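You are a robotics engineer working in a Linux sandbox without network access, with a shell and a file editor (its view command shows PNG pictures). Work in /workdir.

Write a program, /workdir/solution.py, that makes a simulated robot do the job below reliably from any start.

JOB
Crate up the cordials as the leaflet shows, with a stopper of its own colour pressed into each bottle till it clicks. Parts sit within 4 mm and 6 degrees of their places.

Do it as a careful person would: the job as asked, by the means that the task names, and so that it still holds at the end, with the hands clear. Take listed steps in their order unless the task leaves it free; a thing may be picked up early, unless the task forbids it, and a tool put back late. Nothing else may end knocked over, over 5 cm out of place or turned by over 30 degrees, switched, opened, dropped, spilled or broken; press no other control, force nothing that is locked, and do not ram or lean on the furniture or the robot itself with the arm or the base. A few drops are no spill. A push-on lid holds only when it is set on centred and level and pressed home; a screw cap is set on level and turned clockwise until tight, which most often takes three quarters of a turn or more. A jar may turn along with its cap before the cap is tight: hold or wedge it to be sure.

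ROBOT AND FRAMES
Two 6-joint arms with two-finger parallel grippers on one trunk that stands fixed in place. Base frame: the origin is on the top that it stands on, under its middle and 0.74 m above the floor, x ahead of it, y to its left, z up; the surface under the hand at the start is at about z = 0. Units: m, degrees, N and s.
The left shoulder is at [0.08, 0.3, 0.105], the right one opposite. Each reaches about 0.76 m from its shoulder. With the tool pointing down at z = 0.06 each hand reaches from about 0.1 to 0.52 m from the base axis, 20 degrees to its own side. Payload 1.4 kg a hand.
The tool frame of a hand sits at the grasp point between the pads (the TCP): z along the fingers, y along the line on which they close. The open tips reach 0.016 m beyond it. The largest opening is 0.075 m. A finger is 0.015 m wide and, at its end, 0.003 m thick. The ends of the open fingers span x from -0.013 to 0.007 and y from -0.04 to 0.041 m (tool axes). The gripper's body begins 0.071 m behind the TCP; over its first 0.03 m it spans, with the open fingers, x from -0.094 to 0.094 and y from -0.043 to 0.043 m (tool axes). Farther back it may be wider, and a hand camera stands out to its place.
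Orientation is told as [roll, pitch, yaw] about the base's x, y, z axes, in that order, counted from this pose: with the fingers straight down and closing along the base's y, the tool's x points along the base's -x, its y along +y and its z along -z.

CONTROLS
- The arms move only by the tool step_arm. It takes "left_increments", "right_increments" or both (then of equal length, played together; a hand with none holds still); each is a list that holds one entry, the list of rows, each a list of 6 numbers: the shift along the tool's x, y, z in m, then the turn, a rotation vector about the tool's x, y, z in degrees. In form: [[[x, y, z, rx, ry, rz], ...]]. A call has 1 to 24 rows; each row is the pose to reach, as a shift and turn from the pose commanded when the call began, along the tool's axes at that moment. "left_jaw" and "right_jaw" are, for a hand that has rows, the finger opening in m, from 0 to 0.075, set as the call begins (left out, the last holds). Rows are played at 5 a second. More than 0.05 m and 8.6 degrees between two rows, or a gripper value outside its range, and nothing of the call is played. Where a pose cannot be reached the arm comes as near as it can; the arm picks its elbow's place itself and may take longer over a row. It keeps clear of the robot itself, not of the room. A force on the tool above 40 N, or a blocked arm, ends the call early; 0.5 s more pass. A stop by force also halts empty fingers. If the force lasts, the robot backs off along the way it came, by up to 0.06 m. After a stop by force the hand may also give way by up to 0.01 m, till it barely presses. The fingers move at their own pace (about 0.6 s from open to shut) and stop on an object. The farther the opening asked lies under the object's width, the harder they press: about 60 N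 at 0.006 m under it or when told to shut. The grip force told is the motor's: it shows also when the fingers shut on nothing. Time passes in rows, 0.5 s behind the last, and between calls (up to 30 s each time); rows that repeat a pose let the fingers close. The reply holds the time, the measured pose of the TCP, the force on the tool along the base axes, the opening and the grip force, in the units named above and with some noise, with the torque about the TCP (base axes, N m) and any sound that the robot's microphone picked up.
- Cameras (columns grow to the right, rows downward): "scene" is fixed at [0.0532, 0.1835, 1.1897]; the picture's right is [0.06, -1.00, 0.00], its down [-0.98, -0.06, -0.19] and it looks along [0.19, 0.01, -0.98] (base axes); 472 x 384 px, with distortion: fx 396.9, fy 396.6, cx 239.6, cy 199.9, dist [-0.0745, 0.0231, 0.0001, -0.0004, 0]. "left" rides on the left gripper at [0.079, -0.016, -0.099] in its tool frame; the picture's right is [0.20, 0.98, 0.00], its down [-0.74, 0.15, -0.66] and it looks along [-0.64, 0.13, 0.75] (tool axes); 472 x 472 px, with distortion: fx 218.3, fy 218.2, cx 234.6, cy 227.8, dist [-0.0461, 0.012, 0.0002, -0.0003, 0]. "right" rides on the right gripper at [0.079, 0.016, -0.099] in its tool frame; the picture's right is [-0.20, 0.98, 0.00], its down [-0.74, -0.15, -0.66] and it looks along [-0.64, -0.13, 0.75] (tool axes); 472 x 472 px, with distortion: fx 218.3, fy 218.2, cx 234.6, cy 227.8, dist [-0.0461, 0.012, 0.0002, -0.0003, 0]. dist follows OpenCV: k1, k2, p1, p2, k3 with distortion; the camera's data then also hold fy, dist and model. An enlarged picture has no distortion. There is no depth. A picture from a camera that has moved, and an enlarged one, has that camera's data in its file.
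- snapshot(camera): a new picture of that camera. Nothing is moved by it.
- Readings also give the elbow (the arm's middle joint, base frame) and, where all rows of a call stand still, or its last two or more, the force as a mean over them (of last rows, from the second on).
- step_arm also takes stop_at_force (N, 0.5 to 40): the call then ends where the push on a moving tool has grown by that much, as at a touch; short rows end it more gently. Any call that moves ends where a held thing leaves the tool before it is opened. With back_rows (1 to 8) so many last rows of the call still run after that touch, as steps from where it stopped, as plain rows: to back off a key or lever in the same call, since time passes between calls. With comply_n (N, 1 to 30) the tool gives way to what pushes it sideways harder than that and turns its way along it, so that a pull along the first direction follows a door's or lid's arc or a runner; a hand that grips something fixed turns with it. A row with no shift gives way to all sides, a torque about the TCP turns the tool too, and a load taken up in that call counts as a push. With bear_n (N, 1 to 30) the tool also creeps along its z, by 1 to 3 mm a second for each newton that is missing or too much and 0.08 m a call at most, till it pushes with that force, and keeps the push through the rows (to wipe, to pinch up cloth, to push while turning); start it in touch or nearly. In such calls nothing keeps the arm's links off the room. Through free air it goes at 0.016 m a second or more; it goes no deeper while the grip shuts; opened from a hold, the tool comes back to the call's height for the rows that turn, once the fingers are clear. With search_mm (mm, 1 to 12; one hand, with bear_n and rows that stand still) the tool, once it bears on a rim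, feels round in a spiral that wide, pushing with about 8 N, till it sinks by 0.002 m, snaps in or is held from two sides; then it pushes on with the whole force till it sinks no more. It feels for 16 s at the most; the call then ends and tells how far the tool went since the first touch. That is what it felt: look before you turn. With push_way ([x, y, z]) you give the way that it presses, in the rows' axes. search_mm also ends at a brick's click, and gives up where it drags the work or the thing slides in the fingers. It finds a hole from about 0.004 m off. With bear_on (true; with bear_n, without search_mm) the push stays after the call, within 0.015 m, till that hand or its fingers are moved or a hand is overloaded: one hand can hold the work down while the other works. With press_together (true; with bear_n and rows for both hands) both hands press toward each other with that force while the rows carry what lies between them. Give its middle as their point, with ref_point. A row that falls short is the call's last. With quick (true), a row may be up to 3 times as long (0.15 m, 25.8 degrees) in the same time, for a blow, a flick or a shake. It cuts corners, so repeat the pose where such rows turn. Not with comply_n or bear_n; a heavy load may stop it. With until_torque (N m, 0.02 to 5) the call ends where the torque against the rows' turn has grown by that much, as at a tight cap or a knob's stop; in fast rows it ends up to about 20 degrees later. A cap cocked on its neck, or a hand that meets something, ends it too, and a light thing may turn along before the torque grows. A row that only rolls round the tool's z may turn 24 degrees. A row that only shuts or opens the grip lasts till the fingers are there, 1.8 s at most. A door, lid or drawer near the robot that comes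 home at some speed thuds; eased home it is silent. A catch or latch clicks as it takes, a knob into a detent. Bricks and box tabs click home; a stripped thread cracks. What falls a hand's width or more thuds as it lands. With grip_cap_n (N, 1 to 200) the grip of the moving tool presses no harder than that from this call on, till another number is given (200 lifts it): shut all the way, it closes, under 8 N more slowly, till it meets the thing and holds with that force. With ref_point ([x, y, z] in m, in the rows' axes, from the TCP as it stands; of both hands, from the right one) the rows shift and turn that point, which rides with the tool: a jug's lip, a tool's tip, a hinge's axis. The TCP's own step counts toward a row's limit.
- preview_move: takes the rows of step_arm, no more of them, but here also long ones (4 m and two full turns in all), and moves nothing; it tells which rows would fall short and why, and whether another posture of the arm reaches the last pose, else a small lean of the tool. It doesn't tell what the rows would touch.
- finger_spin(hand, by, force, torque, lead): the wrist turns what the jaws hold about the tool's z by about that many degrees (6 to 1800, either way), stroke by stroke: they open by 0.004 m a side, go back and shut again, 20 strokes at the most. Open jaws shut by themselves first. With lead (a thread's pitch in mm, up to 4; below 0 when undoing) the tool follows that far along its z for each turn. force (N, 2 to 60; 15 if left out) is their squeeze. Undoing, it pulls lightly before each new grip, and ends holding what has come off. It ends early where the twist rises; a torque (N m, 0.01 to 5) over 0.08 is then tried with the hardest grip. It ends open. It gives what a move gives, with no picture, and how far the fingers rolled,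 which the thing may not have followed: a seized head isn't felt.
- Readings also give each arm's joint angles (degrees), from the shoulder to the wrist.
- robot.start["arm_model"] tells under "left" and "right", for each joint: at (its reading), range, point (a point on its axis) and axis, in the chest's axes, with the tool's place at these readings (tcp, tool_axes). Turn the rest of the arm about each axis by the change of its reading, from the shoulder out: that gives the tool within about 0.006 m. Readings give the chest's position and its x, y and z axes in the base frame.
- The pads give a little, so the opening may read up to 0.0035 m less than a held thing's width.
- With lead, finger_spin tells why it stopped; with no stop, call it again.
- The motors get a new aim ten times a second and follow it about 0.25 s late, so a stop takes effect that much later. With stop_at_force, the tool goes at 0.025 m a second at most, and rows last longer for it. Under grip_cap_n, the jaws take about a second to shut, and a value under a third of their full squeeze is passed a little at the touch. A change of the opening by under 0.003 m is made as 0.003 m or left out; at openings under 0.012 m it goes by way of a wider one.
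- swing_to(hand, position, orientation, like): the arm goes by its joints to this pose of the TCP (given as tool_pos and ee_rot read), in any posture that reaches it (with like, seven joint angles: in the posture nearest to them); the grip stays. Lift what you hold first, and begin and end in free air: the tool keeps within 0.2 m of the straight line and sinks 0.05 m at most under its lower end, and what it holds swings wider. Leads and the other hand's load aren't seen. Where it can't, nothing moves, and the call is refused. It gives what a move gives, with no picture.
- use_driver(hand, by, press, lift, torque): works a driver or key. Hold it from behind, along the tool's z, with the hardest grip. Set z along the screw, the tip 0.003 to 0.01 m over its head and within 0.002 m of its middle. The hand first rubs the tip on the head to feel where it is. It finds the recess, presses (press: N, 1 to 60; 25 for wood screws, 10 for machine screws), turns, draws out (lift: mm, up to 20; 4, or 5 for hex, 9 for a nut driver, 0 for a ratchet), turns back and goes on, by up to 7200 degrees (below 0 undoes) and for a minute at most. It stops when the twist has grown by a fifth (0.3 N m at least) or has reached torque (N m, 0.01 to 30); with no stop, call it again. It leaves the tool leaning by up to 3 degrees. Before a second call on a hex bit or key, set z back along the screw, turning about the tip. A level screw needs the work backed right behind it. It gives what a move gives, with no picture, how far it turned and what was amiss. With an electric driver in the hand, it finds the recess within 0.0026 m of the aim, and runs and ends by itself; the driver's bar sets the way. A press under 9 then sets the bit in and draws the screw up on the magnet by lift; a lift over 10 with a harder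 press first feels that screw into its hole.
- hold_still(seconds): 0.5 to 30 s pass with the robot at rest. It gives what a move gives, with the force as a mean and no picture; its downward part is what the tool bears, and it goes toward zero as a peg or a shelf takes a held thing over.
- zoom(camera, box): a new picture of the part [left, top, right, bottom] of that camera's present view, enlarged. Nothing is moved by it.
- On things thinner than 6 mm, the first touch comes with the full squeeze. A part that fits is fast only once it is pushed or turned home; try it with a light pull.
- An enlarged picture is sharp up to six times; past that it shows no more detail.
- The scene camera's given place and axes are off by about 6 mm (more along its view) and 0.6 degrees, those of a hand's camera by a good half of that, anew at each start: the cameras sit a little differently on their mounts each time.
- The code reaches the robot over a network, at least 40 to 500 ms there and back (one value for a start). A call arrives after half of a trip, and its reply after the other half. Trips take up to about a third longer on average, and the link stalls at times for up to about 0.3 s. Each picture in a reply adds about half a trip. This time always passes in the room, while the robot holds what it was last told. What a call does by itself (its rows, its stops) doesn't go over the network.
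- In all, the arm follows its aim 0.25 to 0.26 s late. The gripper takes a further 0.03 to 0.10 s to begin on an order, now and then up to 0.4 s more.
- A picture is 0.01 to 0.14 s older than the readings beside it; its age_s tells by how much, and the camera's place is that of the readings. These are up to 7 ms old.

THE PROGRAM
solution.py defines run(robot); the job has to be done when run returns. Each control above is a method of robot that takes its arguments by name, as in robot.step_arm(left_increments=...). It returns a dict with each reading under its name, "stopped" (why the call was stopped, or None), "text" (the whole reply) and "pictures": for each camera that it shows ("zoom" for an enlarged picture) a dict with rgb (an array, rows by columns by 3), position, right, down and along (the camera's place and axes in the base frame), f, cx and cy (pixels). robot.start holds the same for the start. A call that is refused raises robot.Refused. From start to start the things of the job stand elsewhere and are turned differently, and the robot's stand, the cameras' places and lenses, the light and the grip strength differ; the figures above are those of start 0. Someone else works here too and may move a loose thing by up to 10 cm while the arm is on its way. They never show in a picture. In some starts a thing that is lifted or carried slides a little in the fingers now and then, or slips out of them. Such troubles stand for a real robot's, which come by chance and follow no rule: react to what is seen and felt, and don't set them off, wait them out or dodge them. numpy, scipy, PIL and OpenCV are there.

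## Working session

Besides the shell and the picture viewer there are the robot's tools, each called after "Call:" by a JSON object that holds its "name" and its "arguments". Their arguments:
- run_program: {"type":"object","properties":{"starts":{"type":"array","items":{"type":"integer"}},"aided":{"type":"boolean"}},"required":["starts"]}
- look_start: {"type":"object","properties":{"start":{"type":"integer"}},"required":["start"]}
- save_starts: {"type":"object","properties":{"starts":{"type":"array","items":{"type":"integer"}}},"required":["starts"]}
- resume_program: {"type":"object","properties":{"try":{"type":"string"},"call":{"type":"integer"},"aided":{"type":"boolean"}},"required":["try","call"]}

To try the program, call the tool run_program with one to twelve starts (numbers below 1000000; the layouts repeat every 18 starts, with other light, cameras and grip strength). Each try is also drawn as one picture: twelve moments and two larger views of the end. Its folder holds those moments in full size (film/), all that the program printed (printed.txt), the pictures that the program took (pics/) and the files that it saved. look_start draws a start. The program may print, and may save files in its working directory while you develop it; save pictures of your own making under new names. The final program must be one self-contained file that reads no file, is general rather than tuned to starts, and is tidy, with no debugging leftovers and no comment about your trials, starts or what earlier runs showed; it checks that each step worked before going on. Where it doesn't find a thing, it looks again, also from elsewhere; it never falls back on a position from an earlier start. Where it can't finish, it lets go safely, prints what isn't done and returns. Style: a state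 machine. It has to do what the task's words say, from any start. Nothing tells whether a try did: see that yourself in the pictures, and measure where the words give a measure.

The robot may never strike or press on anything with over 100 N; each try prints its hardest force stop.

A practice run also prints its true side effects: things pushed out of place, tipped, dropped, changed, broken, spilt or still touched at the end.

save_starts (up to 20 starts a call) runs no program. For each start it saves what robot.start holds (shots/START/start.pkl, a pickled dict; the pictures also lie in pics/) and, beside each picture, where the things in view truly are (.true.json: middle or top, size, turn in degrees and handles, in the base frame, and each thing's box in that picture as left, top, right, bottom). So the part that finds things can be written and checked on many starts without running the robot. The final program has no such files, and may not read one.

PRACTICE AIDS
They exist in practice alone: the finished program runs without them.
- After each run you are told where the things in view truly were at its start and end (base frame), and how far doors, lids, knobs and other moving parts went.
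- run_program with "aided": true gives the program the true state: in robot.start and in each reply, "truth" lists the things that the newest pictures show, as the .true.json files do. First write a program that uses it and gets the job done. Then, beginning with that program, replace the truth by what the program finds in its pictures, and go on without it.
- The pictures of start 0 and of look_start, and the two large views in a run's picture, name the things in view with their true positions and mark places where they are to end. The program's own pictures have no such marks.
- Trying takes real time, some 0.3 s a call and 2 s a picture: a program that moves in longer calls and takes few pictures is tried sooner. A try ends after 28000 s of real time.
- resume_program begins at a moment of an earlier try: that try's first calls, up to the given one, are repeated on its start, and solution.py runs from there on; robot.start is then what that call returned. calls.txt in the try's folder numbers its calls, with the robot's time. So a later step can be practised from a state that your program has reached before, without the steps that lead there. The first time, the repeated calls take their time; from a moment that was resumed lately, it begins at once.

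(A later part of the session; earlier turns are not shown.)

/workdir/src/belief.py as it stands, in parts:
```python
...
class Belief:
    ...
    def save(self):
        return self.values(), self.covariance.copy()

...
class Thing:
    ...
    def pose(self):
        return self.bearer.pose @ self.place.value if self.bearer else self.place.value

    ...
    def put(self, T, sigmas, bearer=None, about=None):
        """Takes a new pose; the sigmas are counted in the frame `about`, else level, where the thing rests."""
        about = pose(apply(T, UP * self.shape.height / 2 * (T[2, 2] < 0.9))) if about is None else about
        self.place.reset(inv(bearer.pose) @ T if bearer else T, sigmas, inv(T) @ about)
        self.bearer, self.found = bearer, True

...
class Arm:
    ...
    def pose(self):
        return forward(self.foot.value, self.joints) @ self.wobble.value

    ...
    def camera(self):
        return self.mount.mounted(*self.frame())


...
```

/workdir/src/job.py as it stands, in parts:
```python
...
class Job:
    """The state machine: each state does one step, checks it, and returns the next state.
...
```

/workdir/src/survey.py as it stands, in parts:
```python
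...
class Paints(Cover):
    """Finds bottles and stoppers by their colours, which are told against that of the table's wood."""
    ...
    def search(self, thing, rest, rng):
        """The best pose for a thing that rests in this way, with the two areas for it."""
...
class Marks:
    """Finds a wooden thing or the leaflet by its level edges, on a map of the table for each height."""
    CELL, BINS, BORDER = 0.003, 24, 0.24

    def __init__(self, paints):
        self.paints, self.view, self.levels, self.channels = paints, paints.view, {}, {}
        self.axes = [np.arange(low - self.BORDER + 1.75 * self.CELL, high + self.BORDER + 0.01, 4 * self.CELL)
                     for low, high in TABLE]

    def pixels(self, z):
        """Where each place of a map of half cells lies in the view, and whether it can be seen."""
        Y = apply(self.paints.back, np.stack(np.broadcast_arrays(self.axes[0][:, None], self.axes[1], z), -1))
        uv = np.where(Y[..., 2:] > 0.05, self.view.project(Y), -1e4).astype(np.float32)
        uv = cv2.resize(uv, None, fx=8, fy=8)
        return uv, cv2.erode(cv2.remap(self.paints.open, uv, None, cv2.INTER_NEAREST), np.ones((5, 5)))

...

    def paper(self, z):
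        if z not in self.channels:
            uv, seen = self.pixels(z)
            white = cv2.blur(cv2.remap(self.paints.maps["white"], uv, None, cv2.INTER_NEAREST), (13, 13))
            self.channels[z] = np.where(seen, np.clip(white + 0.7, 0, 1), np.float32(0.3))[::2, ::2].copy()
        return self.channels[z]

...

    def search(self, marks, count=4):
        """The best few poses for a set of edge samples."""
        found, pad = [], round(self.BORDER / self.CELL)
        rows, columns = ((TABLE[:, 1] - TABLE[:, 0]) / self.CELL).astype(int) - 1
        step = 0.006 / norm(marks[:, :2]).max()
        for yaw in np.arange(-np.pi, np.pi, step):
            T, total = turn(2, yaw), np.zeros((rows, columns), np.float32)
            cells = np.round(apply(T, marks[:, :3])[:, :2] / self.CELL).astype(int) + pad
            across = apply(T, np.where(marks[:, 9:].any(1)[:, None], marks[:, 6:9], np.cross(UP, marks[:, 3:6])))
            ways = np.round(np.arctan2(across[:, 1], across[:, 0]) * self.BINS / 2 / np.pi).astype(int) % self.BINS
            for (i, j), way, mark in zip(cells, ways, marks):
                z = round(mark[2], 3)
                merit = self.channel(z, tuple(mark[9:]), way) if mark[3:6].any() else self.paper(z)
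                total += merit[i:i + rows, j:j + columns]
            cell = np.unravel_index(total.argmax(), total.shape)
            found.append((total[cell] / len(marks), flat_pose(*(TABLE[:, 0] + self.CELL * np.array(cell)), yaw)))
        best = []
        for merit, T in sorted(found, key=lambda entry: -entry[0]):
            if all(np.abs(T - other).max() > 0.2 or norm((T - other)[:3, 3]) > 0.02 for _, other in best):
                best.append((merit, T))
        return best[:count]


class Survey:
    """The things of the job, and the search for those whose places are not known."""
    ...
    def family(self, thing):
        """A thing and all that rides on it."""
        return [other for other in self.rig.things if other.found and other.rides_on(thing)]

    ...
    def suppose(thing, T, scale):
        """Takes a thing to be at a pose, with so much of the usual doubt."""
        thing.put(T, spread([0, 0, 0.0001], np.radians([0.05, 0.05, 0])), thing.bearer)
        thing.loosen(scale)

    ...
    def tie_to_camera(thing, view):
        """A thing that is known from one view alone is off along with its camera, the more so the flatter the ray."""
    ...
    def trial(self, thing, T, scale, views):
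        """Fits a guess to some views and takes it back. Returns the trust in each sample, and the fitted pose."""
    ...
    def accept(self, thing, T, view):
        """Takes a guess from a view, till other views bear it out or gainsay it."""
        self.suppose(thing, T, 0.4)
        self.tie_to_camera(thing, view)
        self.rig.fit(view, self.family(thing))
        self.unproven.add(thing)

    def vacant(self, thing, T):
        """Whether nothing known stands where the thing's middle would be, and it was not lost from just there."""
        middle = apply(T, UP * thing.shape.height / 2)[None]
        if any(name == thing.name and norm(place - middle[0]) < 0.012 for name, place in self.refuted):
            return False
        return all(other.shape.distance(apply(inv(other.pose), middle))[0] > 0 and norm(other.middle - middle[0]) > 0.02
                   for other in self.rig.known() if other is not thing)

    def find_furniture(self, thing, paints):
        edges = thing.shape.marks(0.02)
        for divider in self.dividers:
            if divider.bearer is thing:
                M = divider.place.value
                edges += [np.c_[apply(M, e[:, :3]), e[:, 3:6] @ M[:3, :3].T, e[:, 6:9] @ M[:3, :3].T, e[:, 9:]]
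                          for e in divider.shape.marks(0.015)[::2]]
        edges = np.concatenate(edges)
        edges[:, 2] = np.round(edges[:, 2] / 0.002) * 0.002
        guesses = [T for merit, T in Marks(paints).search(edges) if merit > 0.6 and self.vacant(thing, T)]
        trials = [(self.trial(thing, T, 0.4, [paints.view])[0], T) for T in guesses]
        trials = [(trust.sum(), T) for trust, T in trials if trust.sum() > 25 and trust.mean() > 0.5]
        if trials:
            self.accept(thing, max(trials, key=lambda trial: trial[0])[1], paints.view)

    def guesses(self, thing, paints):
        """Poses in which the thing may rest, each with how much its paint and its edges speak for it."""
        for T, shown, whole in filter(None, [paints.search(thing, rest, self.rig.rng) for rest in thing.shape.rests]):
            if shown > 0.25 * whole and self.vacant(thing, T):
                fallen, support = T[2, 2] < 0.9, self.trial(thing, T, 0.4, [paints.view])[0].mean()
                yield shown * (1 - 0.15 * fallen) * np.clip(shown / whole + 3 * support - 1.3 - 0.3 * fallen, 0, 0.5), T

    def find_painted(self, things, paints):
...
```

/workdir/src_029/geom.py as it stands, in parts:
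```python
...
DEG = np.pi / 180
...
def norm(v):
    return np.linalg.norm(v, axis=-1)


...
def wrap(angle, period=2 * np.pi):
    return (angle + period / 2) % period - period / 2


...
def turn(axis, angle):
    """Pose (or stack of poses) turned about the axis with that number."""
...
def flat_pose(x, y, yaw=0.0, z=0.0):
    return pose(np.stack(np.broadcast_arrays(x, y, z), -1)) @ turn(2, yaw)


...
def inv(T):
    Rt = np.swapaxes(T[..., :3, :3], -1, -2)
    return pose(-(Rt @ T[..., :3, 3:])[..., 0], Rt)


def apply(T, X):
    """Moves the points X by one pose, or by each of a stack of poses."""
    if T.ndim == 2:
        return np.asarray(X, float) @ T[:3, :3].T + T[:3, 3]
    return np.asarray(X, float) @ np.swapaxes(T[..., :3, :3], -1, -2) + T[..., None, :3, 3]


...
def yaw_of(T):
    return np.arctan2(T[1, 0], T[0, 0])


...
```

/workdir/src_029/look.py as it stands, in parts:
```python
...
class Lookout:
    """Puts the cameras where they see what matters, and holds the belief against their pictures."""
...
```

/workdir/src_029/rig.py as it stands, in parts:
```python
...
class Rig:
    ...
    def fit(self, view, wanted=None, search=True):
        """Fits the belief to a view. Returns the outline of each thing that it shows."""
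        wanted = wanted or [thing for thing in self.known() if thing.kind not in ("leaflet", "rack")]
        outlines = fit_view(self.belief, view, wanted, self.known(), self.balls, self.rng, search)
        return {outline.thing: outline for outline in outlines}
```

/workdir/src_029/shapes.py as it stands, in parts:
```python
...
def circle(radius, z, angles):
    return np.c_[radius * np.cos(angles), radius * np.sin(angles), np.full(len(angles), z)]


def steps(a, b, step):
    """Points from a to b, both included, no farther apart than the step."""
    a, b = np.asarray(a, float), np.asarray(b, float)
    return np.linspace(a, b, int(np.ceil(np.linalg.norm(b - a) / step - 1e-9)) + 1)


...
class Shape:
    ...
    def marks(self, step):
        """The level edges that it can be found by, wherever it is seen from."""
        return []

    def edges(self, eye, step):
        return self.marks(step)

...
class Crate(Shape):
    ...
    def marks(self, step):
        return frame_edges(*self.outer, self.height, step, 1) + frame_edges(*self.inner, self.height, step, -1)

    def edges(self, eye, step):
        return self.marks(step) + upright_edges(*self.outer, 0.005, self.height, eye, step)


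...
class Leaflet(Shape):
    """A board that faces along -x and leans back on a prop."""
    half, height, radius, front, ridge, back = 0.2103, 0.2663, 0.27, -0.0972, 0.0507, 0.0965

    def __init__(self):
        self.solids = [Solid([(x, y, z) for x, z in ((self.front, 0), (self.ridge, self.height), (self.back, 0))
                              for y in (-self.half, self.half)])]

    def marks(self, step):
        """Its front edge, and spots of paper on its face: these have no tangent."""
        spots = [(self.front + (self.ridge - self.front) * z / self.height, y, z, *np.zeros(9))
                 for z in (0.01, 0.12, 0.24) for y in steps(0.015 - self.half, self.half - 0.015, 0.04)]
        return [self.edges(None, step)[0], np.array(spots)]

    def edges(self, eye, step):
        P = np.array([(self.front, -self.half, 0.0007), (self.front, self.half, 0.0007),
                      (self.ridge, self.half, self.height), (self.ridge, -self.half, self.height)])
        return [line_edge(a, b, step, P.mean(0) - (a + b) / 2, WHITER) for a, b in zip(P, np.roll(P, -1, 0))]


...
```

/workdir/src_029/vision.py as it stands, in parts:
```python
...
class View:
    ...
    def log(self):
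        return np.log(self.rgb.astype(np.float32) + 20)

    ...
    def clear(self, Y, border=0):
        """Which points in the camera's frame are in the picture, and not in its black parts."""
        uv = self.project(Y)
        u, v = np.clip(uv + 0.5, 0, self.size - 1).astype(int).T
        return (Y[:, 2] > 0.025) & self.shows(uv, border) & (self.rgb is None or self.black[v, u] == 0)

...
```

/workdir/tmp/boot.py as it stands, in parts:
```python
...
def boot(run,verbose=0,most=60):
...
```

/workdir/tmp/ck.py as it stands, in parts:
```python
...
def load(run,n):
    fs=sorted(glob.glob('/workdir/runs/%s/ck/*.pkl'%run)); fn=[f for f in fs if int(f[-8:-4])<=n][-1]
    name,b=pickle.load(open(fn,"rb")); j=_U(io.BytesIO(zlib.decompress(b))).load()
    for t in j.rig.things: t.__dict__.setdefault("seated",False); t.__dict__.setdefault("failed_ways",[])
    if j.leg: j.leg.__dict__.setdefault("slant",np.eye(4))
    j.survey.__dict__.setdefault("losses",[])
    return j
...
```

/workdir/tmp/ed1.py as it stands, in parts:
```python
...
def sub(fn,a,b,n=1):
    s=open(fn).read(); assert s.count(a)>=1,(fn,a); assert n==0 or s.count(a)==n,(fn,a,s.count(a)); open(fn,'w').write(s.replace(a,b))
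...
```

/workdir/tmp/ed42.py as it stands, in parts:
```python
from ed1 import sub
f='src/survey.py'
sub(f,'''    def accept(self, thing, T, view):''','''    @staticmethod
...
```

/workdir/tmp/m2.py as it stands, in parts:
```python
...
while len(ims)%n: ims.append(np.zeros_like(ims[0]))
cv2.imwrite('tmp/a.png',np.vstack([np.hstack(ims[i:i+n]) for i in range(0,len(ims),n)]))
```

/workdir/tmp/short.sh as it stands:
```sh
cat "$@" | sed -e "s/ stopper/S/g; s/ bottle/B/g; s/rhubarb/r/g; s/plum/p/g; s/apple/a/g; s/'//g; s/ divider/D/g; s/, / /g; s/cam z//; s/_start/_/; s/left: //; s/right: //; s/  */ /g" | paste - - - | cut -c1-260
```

```bash
cd /workdir; cat > tmp/e1.py <<'EOF'
from ed1 import sub
f='src/survey.py'
sub(f,'''        """Takes a guess from a view, till other views bear it out or gainsay it."""
        self.suppose(thing, T, 0.4)
        self.tie_to_camera(thing, view)
        self.rig.fit(view, self.family(thing))
''','''        """Takes a guess from a view, till other views bear it out or gainsay it. A large thing corrects the camera."""
        self.suppose(thing, T, 0.4)
        self.tie_to_camera(thing, view)
        if thing in self.furniture:
            self.rig.fit(view, self.family(thing))
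''')
sub(f,'''                fallen, support = T[2, 2] < 0.9, self.trial(thing, T, 0.4, [paints.view])[0].mean()
                yield shown * (1 - 0.15 * fallen) * np.clip(shown / whole + 3 * support - 1.3 - 0.3 * fallen, 0, 0.5), T
''','''                fallen, (trust, T) = T[2, 2] < 0.9, self.trial(thing, T, 0.4, [paints.view])
                likeness = np.clip(shown / whole + 3 * trust.mean() - 1.3 - 0.3 * fallen, 0, 0.5)
                yield shown * (1 - 0.15 * fallen) * likeness, T
''')
EOF
./py tmp/e1.py; R1=$(ls -d runs/025_* | xargs -n1 basename); R2=$(ls -d runs/029_* | xargs -n1 basename); (./py tmp/boot.py $R1 > tmp/bB1 2>&1) & ./py tmp/boot.py $R2 > tmp/bB2 2>&1; wait; sh tmp/short.sh tmp/bB1 tmp/bB2 | sed -e 's/along//; s/scene@.. .s//; s/+++++++/7/g; s/bad \[\]//g; s/miss \[\]//g'
```

```text
025_84 1.47  -0.97 {7 7}	  med [12. -7.] max 17 sd 9  	 end med [22. 2.] max 26 sd 5  
025_85 1.46  -0.93 {7 7}	  med [ 3. -4.] max 7 sd 9  	 end med [-7. -4.] max 13 sd 5 bad [aB] 
025_86 1.43  -0.92 {7 7}	  med [ 6. -12.] max 17 sd 10  	 end med [7. 8.] max 20 sd 4 bad [longD shortD shortD pB aB rB rS rS] 
025_87 0.98  -0.62 {7 7}	  med [10. -2.] max 16 sd 14  miss [block aB rS]	 end med [7. 0.] max 25 sd 4 bad [aB pS] 
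025_88 1.08  -0.94 {7 7}	  med [-1. -6.] max 8 sd 7  	 end med [-2. -5.] max 12 sd 4  
025_89 1.42  -0.97 {7 7}	  med [14. -6.] max 17 sd 10  	 end med [ 6. -6.] max 10 sd 6  
025_90 1.18  -0.97 {7 7}	  med [-1. 0.] max 8 sd 8  	 end med [-5. -1.] max 9 sd 5  
025_91 1.06  -0.66 {7 7}	  med [12. 15.] max 22 sd 15  miss [block aB rS]	 end med [-9. 2.] max 11 sd 5  
025_92 1.17  -0.97 {7 7}	  med [ 6. -7.] max 11 sd 8  	 end med [ 3. -2.] max 8 sd 4  
025_93 1.05  -0.93 {7 7}	  med [ 4. -8.] max 11 sd 8  	 end med [-8. -7.] max 15 sd 3  
025_94 1.10  -0.90 {7 7}	  med [ 2. -1.] max 6 sd 9  miss [aS]	 end med [7. 9.] max 19 sd 4 bad [longD shortD shortD pB rB pS aS aS] 
025_95 1.15  -0.98 {7 7}	  med [ 5. -0.] max 9 sd 7  	 end med [-8. -2.] max 15 sd 4  
029_100 1.08  -0.96 {7 7}	  med [ 1. -5.] max 9 sd 7  	 end med [-4. 2.] max 12 sd 4 bad [aS] 
029_101 0.38  -0.30 {7+++ 7}	  med [ 2. -15.] max 75 sd 12 bad [pS] miss [pB rS]	 end med [-0. -3.] max 89 sd 4 bad [pS pS] 
029_102 1.45  -0.95 {7 7}	  med [ 9. -0.] max 95 sd 9 bad [longD shortD] 	 end med [17. -4.] max 89 sd 3 bad [longD shortD pS] 
029_103 0.40  -0.27 {7 ++}	  med [-2. -3.] max 234 sd 0 bad [pS] miss [leaflet crate rack pB rB aS aS]	 end med [-2. -2.] max 215 sd 5 bad [pS] miss [leaflet]
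029_104 1.15  -0.95 {7 7}	  med [ 5. -6.] max 19 sd 8 bad [pS] 	 end med [8. 3.] max 16 sd 4  
029_105 0.96  -0.76 {7 7}	  med [ 4. -1.] max 9 sd 11  miss [block pB aS rS]	 end med [5. 4.] max 11 sd 4  
029_106 1.07  -0.92 {7 7}	  med [13. 2.] max 17 sd 7  	 end med [0. 0.] max 7 sd 4  
029_107 1.03  -0.93 {7 7}	  med [ 9. -8.] max 15 sd 9  miss [pB]	 end med [ 4. -6.] max 10 sd 5  
029_96 1.13  -0.96 {7 7}	  med [ -2. -10.] max 17 sd 8  	 end med [ 5. -3.] max 8 sd 4  
029_97 1.43  -0.92 {7 7}	  med [ 4. -10.] max 21 sd 10  miss [aB]	 end med [-1. 2.] max 10 sd 4 bad [rS] 
029_98 0.85  -0.71 {7 +++++}	  med [ 2. -1.] max 5 sd 11  miss [leaflet pB rB]	 end med [ 1. -4.] max 7 sd 5  miss [leaflet]
029_99 1.12  -0.53 {7 7}	  med [11. 4.] max 263 sd 18 bad [aS] miss [leaflet pB aB aB rB]	 end med [-6. -1.] max 246 sd 4 bad [aS aS] miss [leaflet]
```

```bash
cd /workdir; cat > tmp/t62.py <<'EOF'
from boot import *
ims=[]
f=Survey.search
def g(s,paints):
    if not s.leaflet.found:
        e=np.concatenate(s.leaflet.shape.marks(0.02)); e[:,2]=np.round(e[:,2]/0.002)*0.002
        G=Marks(paints).search(e); m,T=G[0]; tr=s.trial(s.leaflet,T,0.4,[paints.view])[0]
        im=paints.view.rgb[...,::-1].copy(); uv=paints.view.pixels(apply(T,e[:,:3])); k=im.shape[0]/300
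        for p in uv: cv2.circle(im,(int(np.clip(p[0],-99,5000)),int(np.clip(p[1],-99,5000))),int(2*k),(0,255,0),-1)
        im=cv2.resize(im,(int(im.shape[1]/k),300),interpolation=cv2.INTER_AREA)[:, :420]
        cv2.putText(im,'%.2f n%d %.2f'%(m,len(tr),tr.mean()),(4,16),0,0.55,(0,0,255),2); ims[-1].append(im)
    f(s,paints)
Survey.search=g
for run in sys.argv[1:]: ims.append([]); boot(run,0,60)
rows=[np.hstack(r[:1]+r[1::2][:4]) for r in ims]; W=max(r.shape[1] for r in rows)
cv2.imwrite('tmp/a.png',np.vstack([np.pad(r,((0,0),(0,W-r.shape[1]),(0,0))) for r in rows]))
EOF
./py tmp/t62.py 029_start98 029_start99 029_start103 >/dev/null
```

```text
(no output)
```

View /workdir/tmp/a.png

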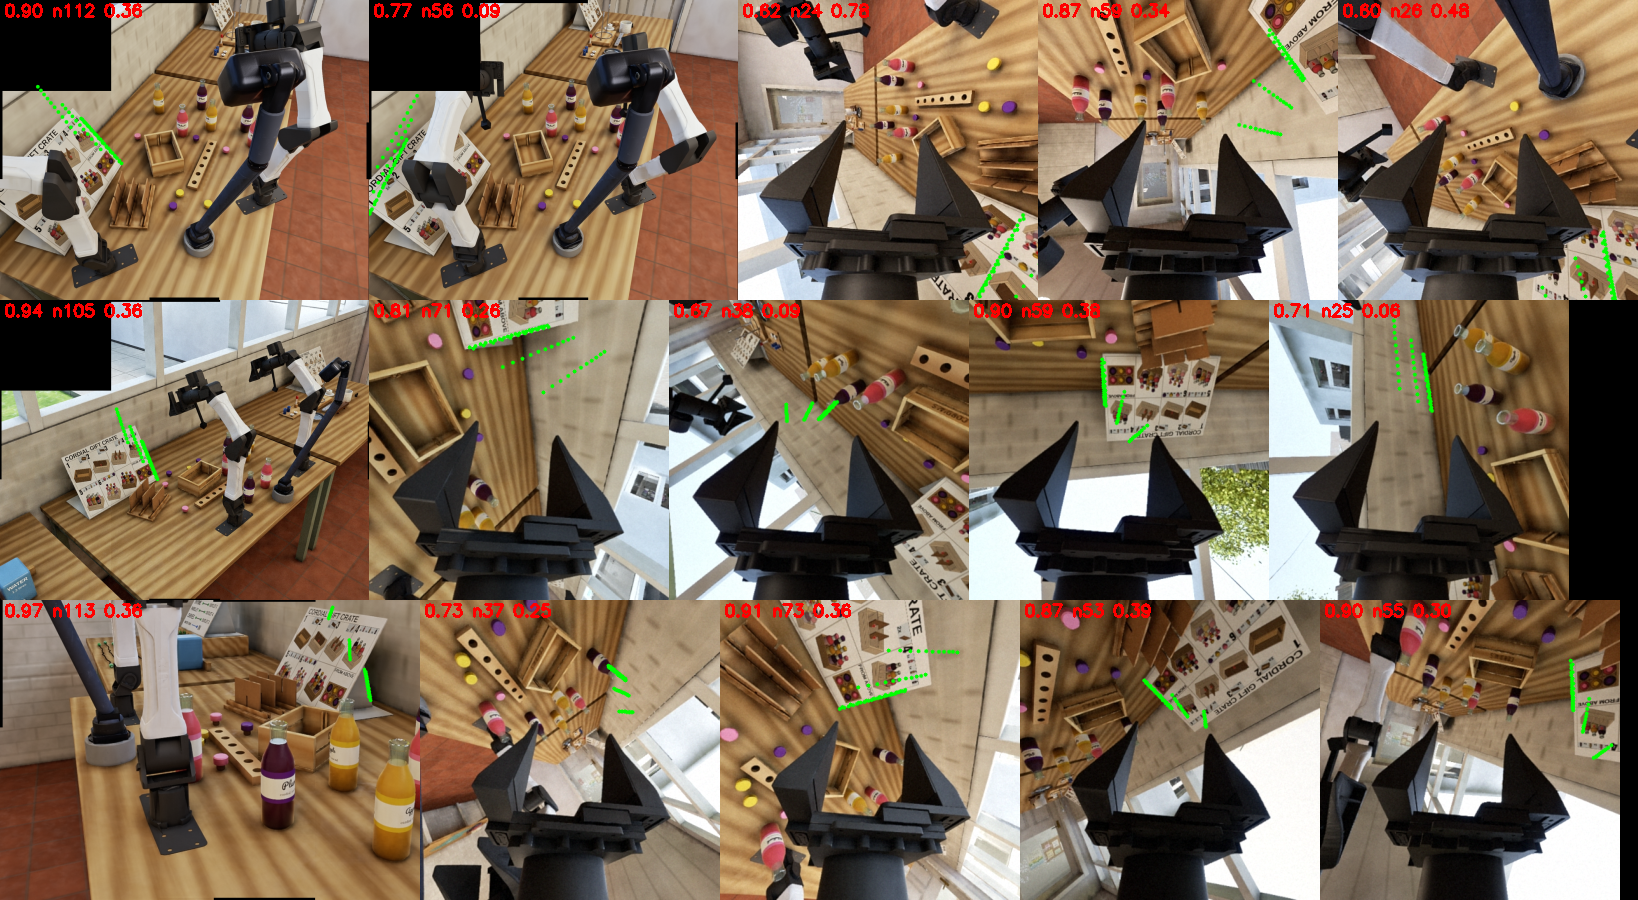

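```bash
cd /workdir; cat > tmp/t63.py <<'EOF'
from boot import *
import io,contextlib
S=[]
f=Survey.search; 
def snap(j,view):
    rig=j.rig; r,rig.robot=rig.robot,None; ck=j.lookout.__dict__.pop('check',None)
    lg={n:l.rgb for n,l in rig.lenses.items()}
    b=pickle.dumps((j,view)); rig.robot=r; j.lookout.check=ck; return zlib.compress(b,1)
w=Lookout.watch
def g(l,view,cam):
    p=w(l,view,cam)
    if p and (cam!='scene' or not S): 
        v=copy(view); [v.__dict__.pop(k,None) for k in('log','black')]
        S.append((cam,snap(JOB[0],v)))
    return p
Lookout.watch=g
JOB=[None]; i0=Job.__init__
def ini(s,r): i0(s,r); JOB[0]=s
Job.__init__=ini
os.makedirs('tmp/views',exist_ok=True)
for run in sys.argv[1:]:
    S.clear()
    with contextlib.redirect_stdout(io.StringIO()): j=boot(run,0,60)
    pickle.dump(list(S),open('tmp/views/%s.pkl'%run,'wb'))
EOF
R1=$(ls -d runs/025_* | xargs -n1 basename); R2=$(ls -d runs/029_* | xargs -n1 basename); ./py tmp/t63.py $R1 & ./py tmp/t63.py $R2; wait; du -sh tmp/views; df -h /workdir | tail -1
```

```text
304M	tmp/views
/dev/vda        252G  6.1G   76G   8% /
```

```bash
cd /workdir; cat > tmp/t64.py <<'EOF'
from ck import *
import time
kind=sys.argv[1]; part=int(sys.argv[2]); tot={}
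REF={'029_start98':(367,340,48),'029_start99':(650,520,1),'029_start103':(640,185,1)}
t0=time.time(); n=0
for fn in sorted(glob.glob('tmp/views/*.pkl'))[part::2]:
    run=os.path.basename(fn)[:-4]; S=pickle.load(open(fn,'rb')); s=''
    jl,_=pickle.loads(zlib.decompress(S[-1][1])); ref=next(t for t in jl.survey.furniture if t.kind==kind)
    ref=ref.pose if ref.found else flat_pose(REF[run][0]/1e3,REF[run][1]/1e3,REF[run][2]*DEG)
    if run=='029_start102' and kind=='rack': ref=ref@turn(2,np.pi)
    for cam,b in S[:1]+S[1::2]:
        j,v=pickle.loads(zlib.decompress(b)); t=next(t for t in j.survey.furniture if t.kind==kind); t.put(t.pose,0); t.found=False
        j.survey.find_furniture(t,Paints(v,j.rig)); n+=1
        d=inv(ref)@t.pose; c='.' if not t.found else '+' if norm(d[:2,3])<0.045 and abs(wrap(yaw_of(d),np.pi*(1+(kind in('leaflet','rack')))))<6*DEG else 'X'
        s+=c+' '*(cam=='scene'); k=(cam=='scene',c); tot[k]=tot.get(k,0)+1
    print(run[9:],s,end=' | ')
print(); print(sorted(tot.items()),'%.1fs each'%((time.time()-t0)/n))
EOF
./py tmp/t64.py leaflet 0 & ./py tmp/t64.py leaflet 1 > tmp/o1; wait; cat tmp/o1
```

```text
84 + ....... | 86 + ......+ | 88 + ....... | 90 + ....... | 92 + ....... | 94 + ....... | 100 + ....... | 102 + ....... | 104 + ....... | 106 + ....... | 96 + ....... | 98 . ...... | 
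[((False, '+'), 1), ((False, '.'), 82), ((True, '+'), 11), ((True, '.'), 1)] 0.9s each
85 + ....+.. | 87 + ....+.+ | 89 + ....... | 91 + ....... | 93 + ....... | 95 + .....++ | 101 + ......... | 103 . ....+ | 105 + ....... | 107 + ..+.+.. | 97 + ......+ | 99 . ....... | 
[((False, '+'), 9), ((False, '.'), 75), ((True, '+'), 10), ((True, '.'), 2)] 0.9s each
```

```bash
cd /workdir; grep -n "class Shape" -A40 src/shapes.py | head -60; grep -n "class Crate" -A22 src/shapes.py
```

```text
75:class Shape:
76-    """Solids for occlusion and collision, and the edges seen from an eye. The origin is under the middle.
77-
78-    What can be held also has a mass and balls that fill it. Rests are the poses that it can lie in on the table.
79-    """
80-    solids, rests, height, radius = (), (), 0.0, 0.0
81-    size_doubt = 0.0  # by what share its size in a picture may mislead about its distance
82-
83-    def marks(self, step):
84-        """The level edges that it can be found by, wherever it is seen from."""
85-        return []
86-
87-    def edges(self, eye, step):
88-        return self.marks(step)
89-
90-    def halts(self, uprightness=-1):
91-        """The poses in which it may be set down on the table, on its way to standing upright."""
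92-        return self.rests[:1 if uprightness > 0.9 else 2]
93-
94-    def distance(self, X):
95-        return np.min([solid.distance(X) for solid in self.solids], 0)
96-
97-    def hides(self, eye, X, margin):
98-        return np.any([solid.hides(eye, X, margin) for solid in self.solids], 0)
99-
100-
101-class Crate(Shape):
102-    outer, inner, height, floor, radius = (0.0965, 0.065), (0.0865, 0.057), 0.074, 0.008, 0.123
103-    pitch, row = 0.059, 0.0295
104-    mass = 0.0  # it is only ever drawn over the table, which bears it
105-
106-    def __init__(self):
107-        (L, W), (l, w), top = self.outer, self.inner, (0, self.height)
108-        self.solids = [box((-L, L), (s * w, s * W), top) for s in (-1, 1)]
109-        self.solids += [box((s * l, s * L), (-W, W), top) for s in (-1, 1)]
110-        grid = corners(steps(0.005 - L, L - 0.005, 0.02), steps(0.005 - W, W - 0.005, 0.02), (0.005, 0.036, 0.069))
111-        self.balls = np.array([(x, y, z, 0.005) for x, y, z in grid if abs(x) > l or abs(y) > w])
112-
113-    def marks(self, step):
114-        return frame_edges(*self.outer, self.height, step, 1) + frame_edges(*self.inner, self.height, step, -1)
115-
101:class Crate(Shape):
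102-    outer, inner, height, floor, radius = (0.0965, 0.065), (0.0865, 0.057), 0.074, 0.008, 0.123
103-    pitch, row = 0.059, 0.0295
104-    mass = 0.0  # it is only ever drawn over the table, which bears it
105-
106-    def __init__(self):
107-        (L, W), (l, w), top = self.outer, self.inner, (0, self.height)
108-        self.solids = [box((-L, L), (s * w, s * W), top) for s in (-1, 1)]
109-        self.solids += [box((s * l, s * L), (-W, W), top) for s in (-1, 1)]
110-        grid = corners(steps(0.005 - L, L - 0.005, 0.02), steps(0.005 - W, W - 0.005, 0.02), (0.005, 0.036, 0.069))
111-        self.balls = np.array([(x, y, z, 0.005) for x, y, z in grid if abs(x) > l or abs(y) > w])
112-
113-    def marks(self, step):
114-        return frame_edges(*self.outer, self.height, step, 1) + frame_edges(*self.inner, self.height, step, -1)
115-
116-    def edges(self, eye, step):
117-        return self.marks(step) + upright_edges(*self.outer, 0.005, self.height, eye, step)
118-
119-
120-class Rack(Shape):
121-    """The stand that the dividers come in."""
122-    half, floor, height, radius, pitch = (0.095, 0.066), 0.012, 0.026, 0.117, 0.05
123-
```

```bash
cd /workdir; cat > tmp/e1.py <<'EOF'
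from ed1 import sub
f='src/shapes.py'
sub(f,'''    size_doubt = 0.0  # by what share its size in a picture may mislead about its distance
''','''    size_doubt = 0.0  # by what share its size in a picture may mislead about its distance
    most_yaw, mark_doubt = np.pi / 2, 0.4  # how far round it is sought by its marks, and how loosely these fix it
''')
sub(f,'''    half, floor, height, radius, pitch = (0.095, 0.066), 0.012, 0.026, 0.117, 0.05
''','''    half, floor, height, radius, pitch = (0.095, 0.066), 0.012, 0.026, 0.117, 0.05
    most_yaw = np.pi
''')
sub(f,'''0.27, -0.0972, 0.0507, 0.0965
''','''0.27, -0.0972, 0.0507, 0.0965
    most_yaw, mark_doubt = 60 * DEG, 1.5
''')
sub(f,'''        """Its front edge, and spots of paper on its face: these have no tangent."""
        spots = [(self.front + (self.ridge - self.front) * z / self.height, y, z, *np.zeros(9))
                 for z in (0.01, 0.12, 0.24) for y in steps(0.015 - self.half, self.half - 0.015, 0.04)]
        return [self.edges(None, step)[0], np.array(spots)]
''','''        """Its front edge, spots of paper on its face and spots of bare table beside it. Spots have no tangent."""
        spots = [(self.front + (self.ridge - self.front) * z / self.height, y, z)
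                 for z in (0.01, 0.12, 0.24) for y in steps(0.015 - self.half, self.half - 0.015, 0.04)]
        spots += [(self.front + x, s * (self.half + y), 0) for x in (0, 0.02) for y in (0.02, 0.04) for s in (-1, 1)]
        return [self.edges(None, step)[0], np.c_[spots, np.zeros((len(spots), 9))]]
''')
f='src/survey.py'
sub(f,'''    def paper(self, z):
        if z not in self.channels:
            uv, seen = self.pixels(z)
            white = cv2.blur(cv2.remap(self.paints.maps["white"], uv, None, cv2.INTER_NEAREST), (13, 13))
            self.channels[z] = np.where(seen, np.clip(white + 0.7, 0, 1), np.float32(0.3))[::2, ::2].copy()
''','''    def spots(self, z):
        """How well each place shows paper or, at the table's height, bare wood."""
        if z not in self.channels:
            uv, seen = self.pixels(z)
            white = cv2.blur(cv2.remap(self.paints.maps["white"], uv, None, cv2.INTER_NEAREST), (13, 13))
            merit = np.clip(white + 0.7 if z else 0.3 - white, 0, 1)
            self.channels[z] = np.where(seen, merit, np.float32(0.3))[::2, ::2].copy()
''')
sub(f,'self.paper(z)','self.spots(z)')
sub(f,'def search(self, marks, count=4):','def search(self, marks, most_yaw, count=4):')
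sub(f,'np.arange(-np.pi, np.pi, step)','np.arange(-most_yaw, most_yaw, step)')
sub(f,'''        guesses = [T for merit, T in Marks(paints).search(edges) if merit > 0.6 and self.vacant(thing, T)]
        trials = [(self.trial(thing, T, 0.4, [paints.view])[0], T) for T in guesses]
        trials = [(trust.sum(), T) for trust, T in trials if trust.sum() > 25 and trust.mean() > 0.5]
''','''        trials = [self.trial(thing, T, thing.shape.mark_doubt, [paints.view])
                  for merit, T in Marks(paints).search(edges, thing.shape.most_yaw) if merit > 0.6]
        trials = [(trust.sum(), T) for trust, T in trials
                  if trust.sum() > 25 and trust.mean() > 0.5 and self.vacant(thing, T)]
''')
EOF
./py tmp/e1.py; ./py tmp/t64.py leaflet 0 & ./py tmp/t64.py leaflet 1 > tmp/o1; wait; cat tmp/o1
```

```text
Traceback (most recent call last):
  File "/workdir/tmp/t64.py", line 13, in <module>
    j.survey.find_furniture(t,Paints(v,j.rig)); n+=1
    ~~~~~~~~~~~~~~~~~~~~~~~^^^^^^^^^^^^^^^^^^^
  File "/workdir/src/survey.py", line 329, in find_furniture
    for merit, T in Marks(paints).search(edges, thing.shape.most_yaw) if merit > 0.6]
                    ~~~~~~~~~~~~~~~~~~~~^^^^^^^^^^^^^^^^^^^^^^^^^^^^^
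  File "/workdir/src/survey.py", line 189, in search
    total += merit[i:i + rows, j:j + columns]
ValueError: operands could not be broadcast together with shapes (265,479) (0,479) (265,479) 
Traceback (most recent call last):
  File "/workdir/tmp/t64.py", line 13, in <module>
    j.survey.find_furniture(t,Paints(v,j.rig)); n+=1
    ~~~~~~~~~~~~~~~~~~~~~~~^^^^^^^^^^^^^^^^^^^
  File "/workdir/src/survey.py", line 329, in find_furniture
    for merit, T in Marks(paints).search(edges, thing.shape.most_yaw) if merit > 0.6]
                    ~~~~~~~~~~~~~~~~~~~~^^^^^^^^^^^^^^^^^^^^^^^^^^^^^
  File "/workdir/src/survey.py", line 189, in search
    total += merit[i:i + rows, j:j + columns]
ValueError: operands could not be broadcast together with shapes (265,479) (0,479) (265,479) 
```

```bash
cd /workdir; cat > tmp/e1.py <<'EOF'
from ed1 import sub
f='src/shapes.py'
sub(f,'''most_yaw, mark_doubt = np.pi / 2, 0.4  # how far round it is sought by its marks, and how loosely these fix it''','''most_yaw, guess_doubt = np.pi / 2, 0.4  # how far round its marks are sought, and how loose a first guess is''')
sub(f,'mark_doubt','guess_doubt')
f='src/survey.py'
sub(f,'0.003, 24, 0.24','0.003, 24, 0.276')
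sub(f,'''        trials = [self.trial(thing, T, thing.shape.mark_doubt, [paints.view])
                  for merit, T in Marks(paints).search(edges, thing.shape.most_yaw) if merit > 0.6]
        trials = [(trust.sum(), T) for trust, T in trials
                  if trust.sum() > 25 and trust.mean() > 0.5 and self.vacant(thing, T)]
''','''        guesses = [T for T in Marks(paints).search(edges, thing.shape.most_yaw) if self.vacant(thing, T)]
        trials = [(self.trial(thing, T, thing.shape.guess_doubt, [paints.view])[0], T) for T in guesses]
        trials = [(trust.sum(), T) for trust, T in trials if trust.sum() > 25 and trust.mean() > 0.5]
''')
sub(f,'''        best = []
        for merit, T in sorted(found, key=lambda entry: -entry[0]):
            if all(np.abs(T - other).max() > 0.2 or norm((T - other)[:3, 3]) > 0.02 for _, other in best):
                best.append((merit, T))
''','''        best = []
        for merit, T in sorted(found, key=lambda entry: -entry[0]):
            if merit > 0.6 and all(np.abs(T - other).max() > 0.2 or norm((T - other)[:3, 3]) > 0.02 for other in best):
                best.append(T)
''')
sub(f,'''        self.suppose(thing, T, 0.4)
        self.tie_to_camera(thing, view)''','''        self.suppose(thing, T, thing.shape.guess_doubt)
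        self.tie_to_camera(thing, view)''')
sub(f,'self.trial(thing, T, 0.4, [paints.view])\n','self.trial(thing, T, thing.shape.guess_doubt, [paints.view])\n')
sub('tmp/t64.py',"j,v=pickle.loads(zlib.decompress(b)); t=next(t for t in j.survey.furniture if t.kind==kind);","j,v=pickle.loads(zlib.decompress(b)); t=next(t for t in j.survey.furniture if t.kind==kind);")
EOF
./py tmp/e1.py; ./py tmp/t64.py leaflet 0 & ./py tmp/t64.py leaflet 1 > tmp/o1; wait; cat tmp/o1
```

```text
84 + ....... | 86 + ......+ | 88 + ....... | 90 + .+..... | 92 + ....... | 94 + ....... | 100 + ....... | 102 + ......+ | 104 + ....... | 106 + ...+... | 96 + ..+.... | 98 + ...... | 
[((False, '+'), 5), ((False, '.'), 78), ((True, '+'), 12)] 0.5s each
85 + ....+.. | 87 + ....+X+ | 89 + ....++. | 91 + ....... | 93 + ....... | 95 + ..+..++ | 101 + ......... | 103 . .+..+ | 105 + .....+. | 107 + ..+.++. | 97 + ......+ | 99 + ..+.... | 
[((False, '+'), 16), ((False, '.'), 67), ((False, 'X'), 1), ((True, '+'), 11), ((True, '.'), 1)] 0.5s each
```

```bash
cd /workdir; cat > tmp/t65.py <<'EOF'
from ck import *
S=pickle.load(open('tmp/views/025_start87.pkl','rb'))
for cam,b in (S[:1]+S[1::2])[5:]:
    j,v=pickle.loads(zlib.decompress(b)); t=j.survey.leaflet; ref=t.pose; t.put(t.pose,0); t.found=False
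    j.survey.find_furniture(t,Paints(v,j.rig)); o=j.rig.fit(v,[t],False)[t]; print(ref[:2,3],yaw_of(ref)/DEG,t.pose[:2,3],yaw_of(t.pose)/DEG,len(o.edge),o.support,[o.trust[o.edge==k].sum().round() for k in range(4)])
EOF
./py tmp/t65.py; for k in block crate rack; do ./py tmp/t64.py $k 0 > tmp/o0 & ./py tmp/t64.py $k 1 > tmp/o1; wait; echo $k; cat tmp/o0 tmp/o1; done
```

```text
[0.616 0.169] -2.6587729031059664 [0.616 0.171] -2.302907690722662 62 0.8750381301131447 [np.float64(19.0), np.float64(11.0), np.float64(13.0), np.float64(10.0)]
[0.619 0.174] -2.494104343323446 [0.679 0.171] -44.38170308144984 44 0.5820662918053874 [np.float64(6.0), np.float64(4.0), np.float64(12.0), np.float64(3.0)]
[0.62  0.174] -2.447533986521005 [0.62  0.176] -1.9370843909774051 58 0.8681261526574668 [np.float64(18.0), np.float64(9.0), np.float64(14.0), np.float64(10.0)]
block
84 + ++.++.. | 86 + .++..++ | 88 + ++.+++. | 90 + ++.+.++ | 92 + +++++++ | 94 + ++.++++ | 100 + ++++++. | 102 + ++.++++ | 104 + +++.+++ | 106 + +++..+. | 96 + +++.... | 98 + +.+++. | 
[((False, '+'), 60), ((False, '.'), 23), ((True, '+'), 12)] 0.5s each
85 + ++++.++ | 87 . +++++.. | 89 + ....++. | 91 . .+.++++ | 93 + +++.++. | 95 + ++..+++ | 101 + ..+..+.++ | 103 + +.+++ | 105 . ..+++++ | 107 + .+++.+. | 97 + +++++.. | 99 + ....+.+ | 
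[((False, '+'), 52), ((False, '.'), 32), ((True, '+'), 9), ((True, '.'), 3)] 0.5s each
crate
84 + +.+.+.. | 86 + +.+++++ | 88 + ++++++. | 90 + .+..... | 92 + +++.+++ | 94 + +++..++ | 100 + +++++++ | 102 + ++.+.++ | 104 + +++++++ | 106 + ++++..+ | 96 + ++++... | 98 + +++++. | 
[((False, '+'), 60), ((False, '.'), 23), ((True, '+'), 12)] 0.4s each
85 + ++.+.++ | 87 + +++++++ | 89 + +...+.. | 91 + .....+. | 93 + .+++++. | 95 + +.+.+++ | 101 + ..+.++..+ | 103 + +.++. | 105 . +++++++ | 107 + ....... | 97 + .+..... | 99 + ++..++. | 
[((False, '+'), 44), ((False, '.'), 40), ((True, '+'), 11), ((True, '.'), 1)] 0.4s each
rack
84 + ....... | 86 + ......+ | 88 + +...... | 90 + ....... | 92 + ....... | 94 + ...+... | 100 + ....... | 102 + .+....+ | 104 + +...... | 106 + ++.+... | 96 + ....... | 98 + .+.... | 
[((False, '+'), 10), ((False, '.'), 73), ((True, '+'), 12)] 0.9s each
85 + +...... | 87 + +...X++ | 89 + .+..+.. | 91 + ....... | 93 + ....... | 95 + ..X..+X | 101 + ......... | 103 . .++.+ | 105 + ....... | 107 + ..+..+. | 97 + ..+.... | 99 + ....... | 
[((False, '+'), 13), ((False, '.'), 68), ((False, 'X'), 3), ((True, '+'), 11), ((True, '.'), 1)] 0.9s each
```

```bash
cd /workdir; cat > tmp/t66.py <<'EOF'
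from ck import *
kind=sys.argv[1]; out=[]
REF={'029_start98':(367,340,48),'029_start99':(650,520,1),'029_start103':(640,185,1)}
f=Survey.trial; L=[]
def g(s,*a):
    r=f(s,*a); L.append(r); return r
Survey.trial=g
for fn in sorted(glob.glob('tmp/views/*.pkl')):
    run=os.path.basename(fn)[:-4]; S=pickle.load(open(fn,'rb')); s=''
    jl,_=pickle.loads(zlib.decompress(S[-1][1])); ref=next(t for t in jl.survey.furniture if t.kind==kind)
    ref=ref.pose if ref.found else flat_pose(REF[run][0]/1e3,REF[run][1]/1e3,REF[run][2]*DEG)
    if run=='029_start102' and kind=='rack': ref=ref@turn(2,np.pi)
    for i,(cam,b) in enumerate(S):
        j,v=pickle.loads(zlib.decompress(b)); t=next(t for t in j.survey.furniture if t.kind==kind); t.put(t.pose,0); t.found=False
        L.clear(); j.survey.find_furniture(t,Paints(v,j.rig))
        for tr,T in L:
            d=inv(ref)@T; near=norm(d[:2,3])<0.045 and abs(wrap(yaw_of(d),np.pi))<6*DEG
            c=0 if not near else 2 if kind=='rack' and d[0,0]<0 else 1
            out.append((int(run[9:]),i,c,len(tr),tr.mean(),norm(d[:2,3])))
np.save('tmp/f_%s.npy'%kind,out)
EOF
(./py tmp/t66.py leaflet; ./py tmp/t66.py crate) & (./py tmp/t66.py rack; ./py tmp/t66.py block); wait; cat > tmp/t67.py <<'EOF'
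import numpy as np,cv2
ims=[]
for k in ('leaflet','crate','rack','block'):
    D=np.load('tmp/f_%s.npy'%k); im=np.full((420,420,3),255,np.uint8); P=lambda n,m:(int(np.log(max(n,8)/8)*95),int(410-400*m))
    for n in range(9,600): cv2.circle(im,P(n,max(0.5,25/n)),1,(0,0,0)); cv2.circle(im,P(n,0.4+10/n),1,(200,0,200))
    for r,i,c,n,m,d in D: cv2.circle(im,P(n,m),3,[(0,0,255),(0,160,0),(255,120,0)][int(c)],-1 if i==0 else 1)
    cv2.putText(im,k,(5,15),0,0.6,(0,0,0)); ims.append(im)
cv2.imwrite('tmp/a.png',np.hstack(ims))
EOF
./py tmp/t67.py
```

```text
(no output)
```

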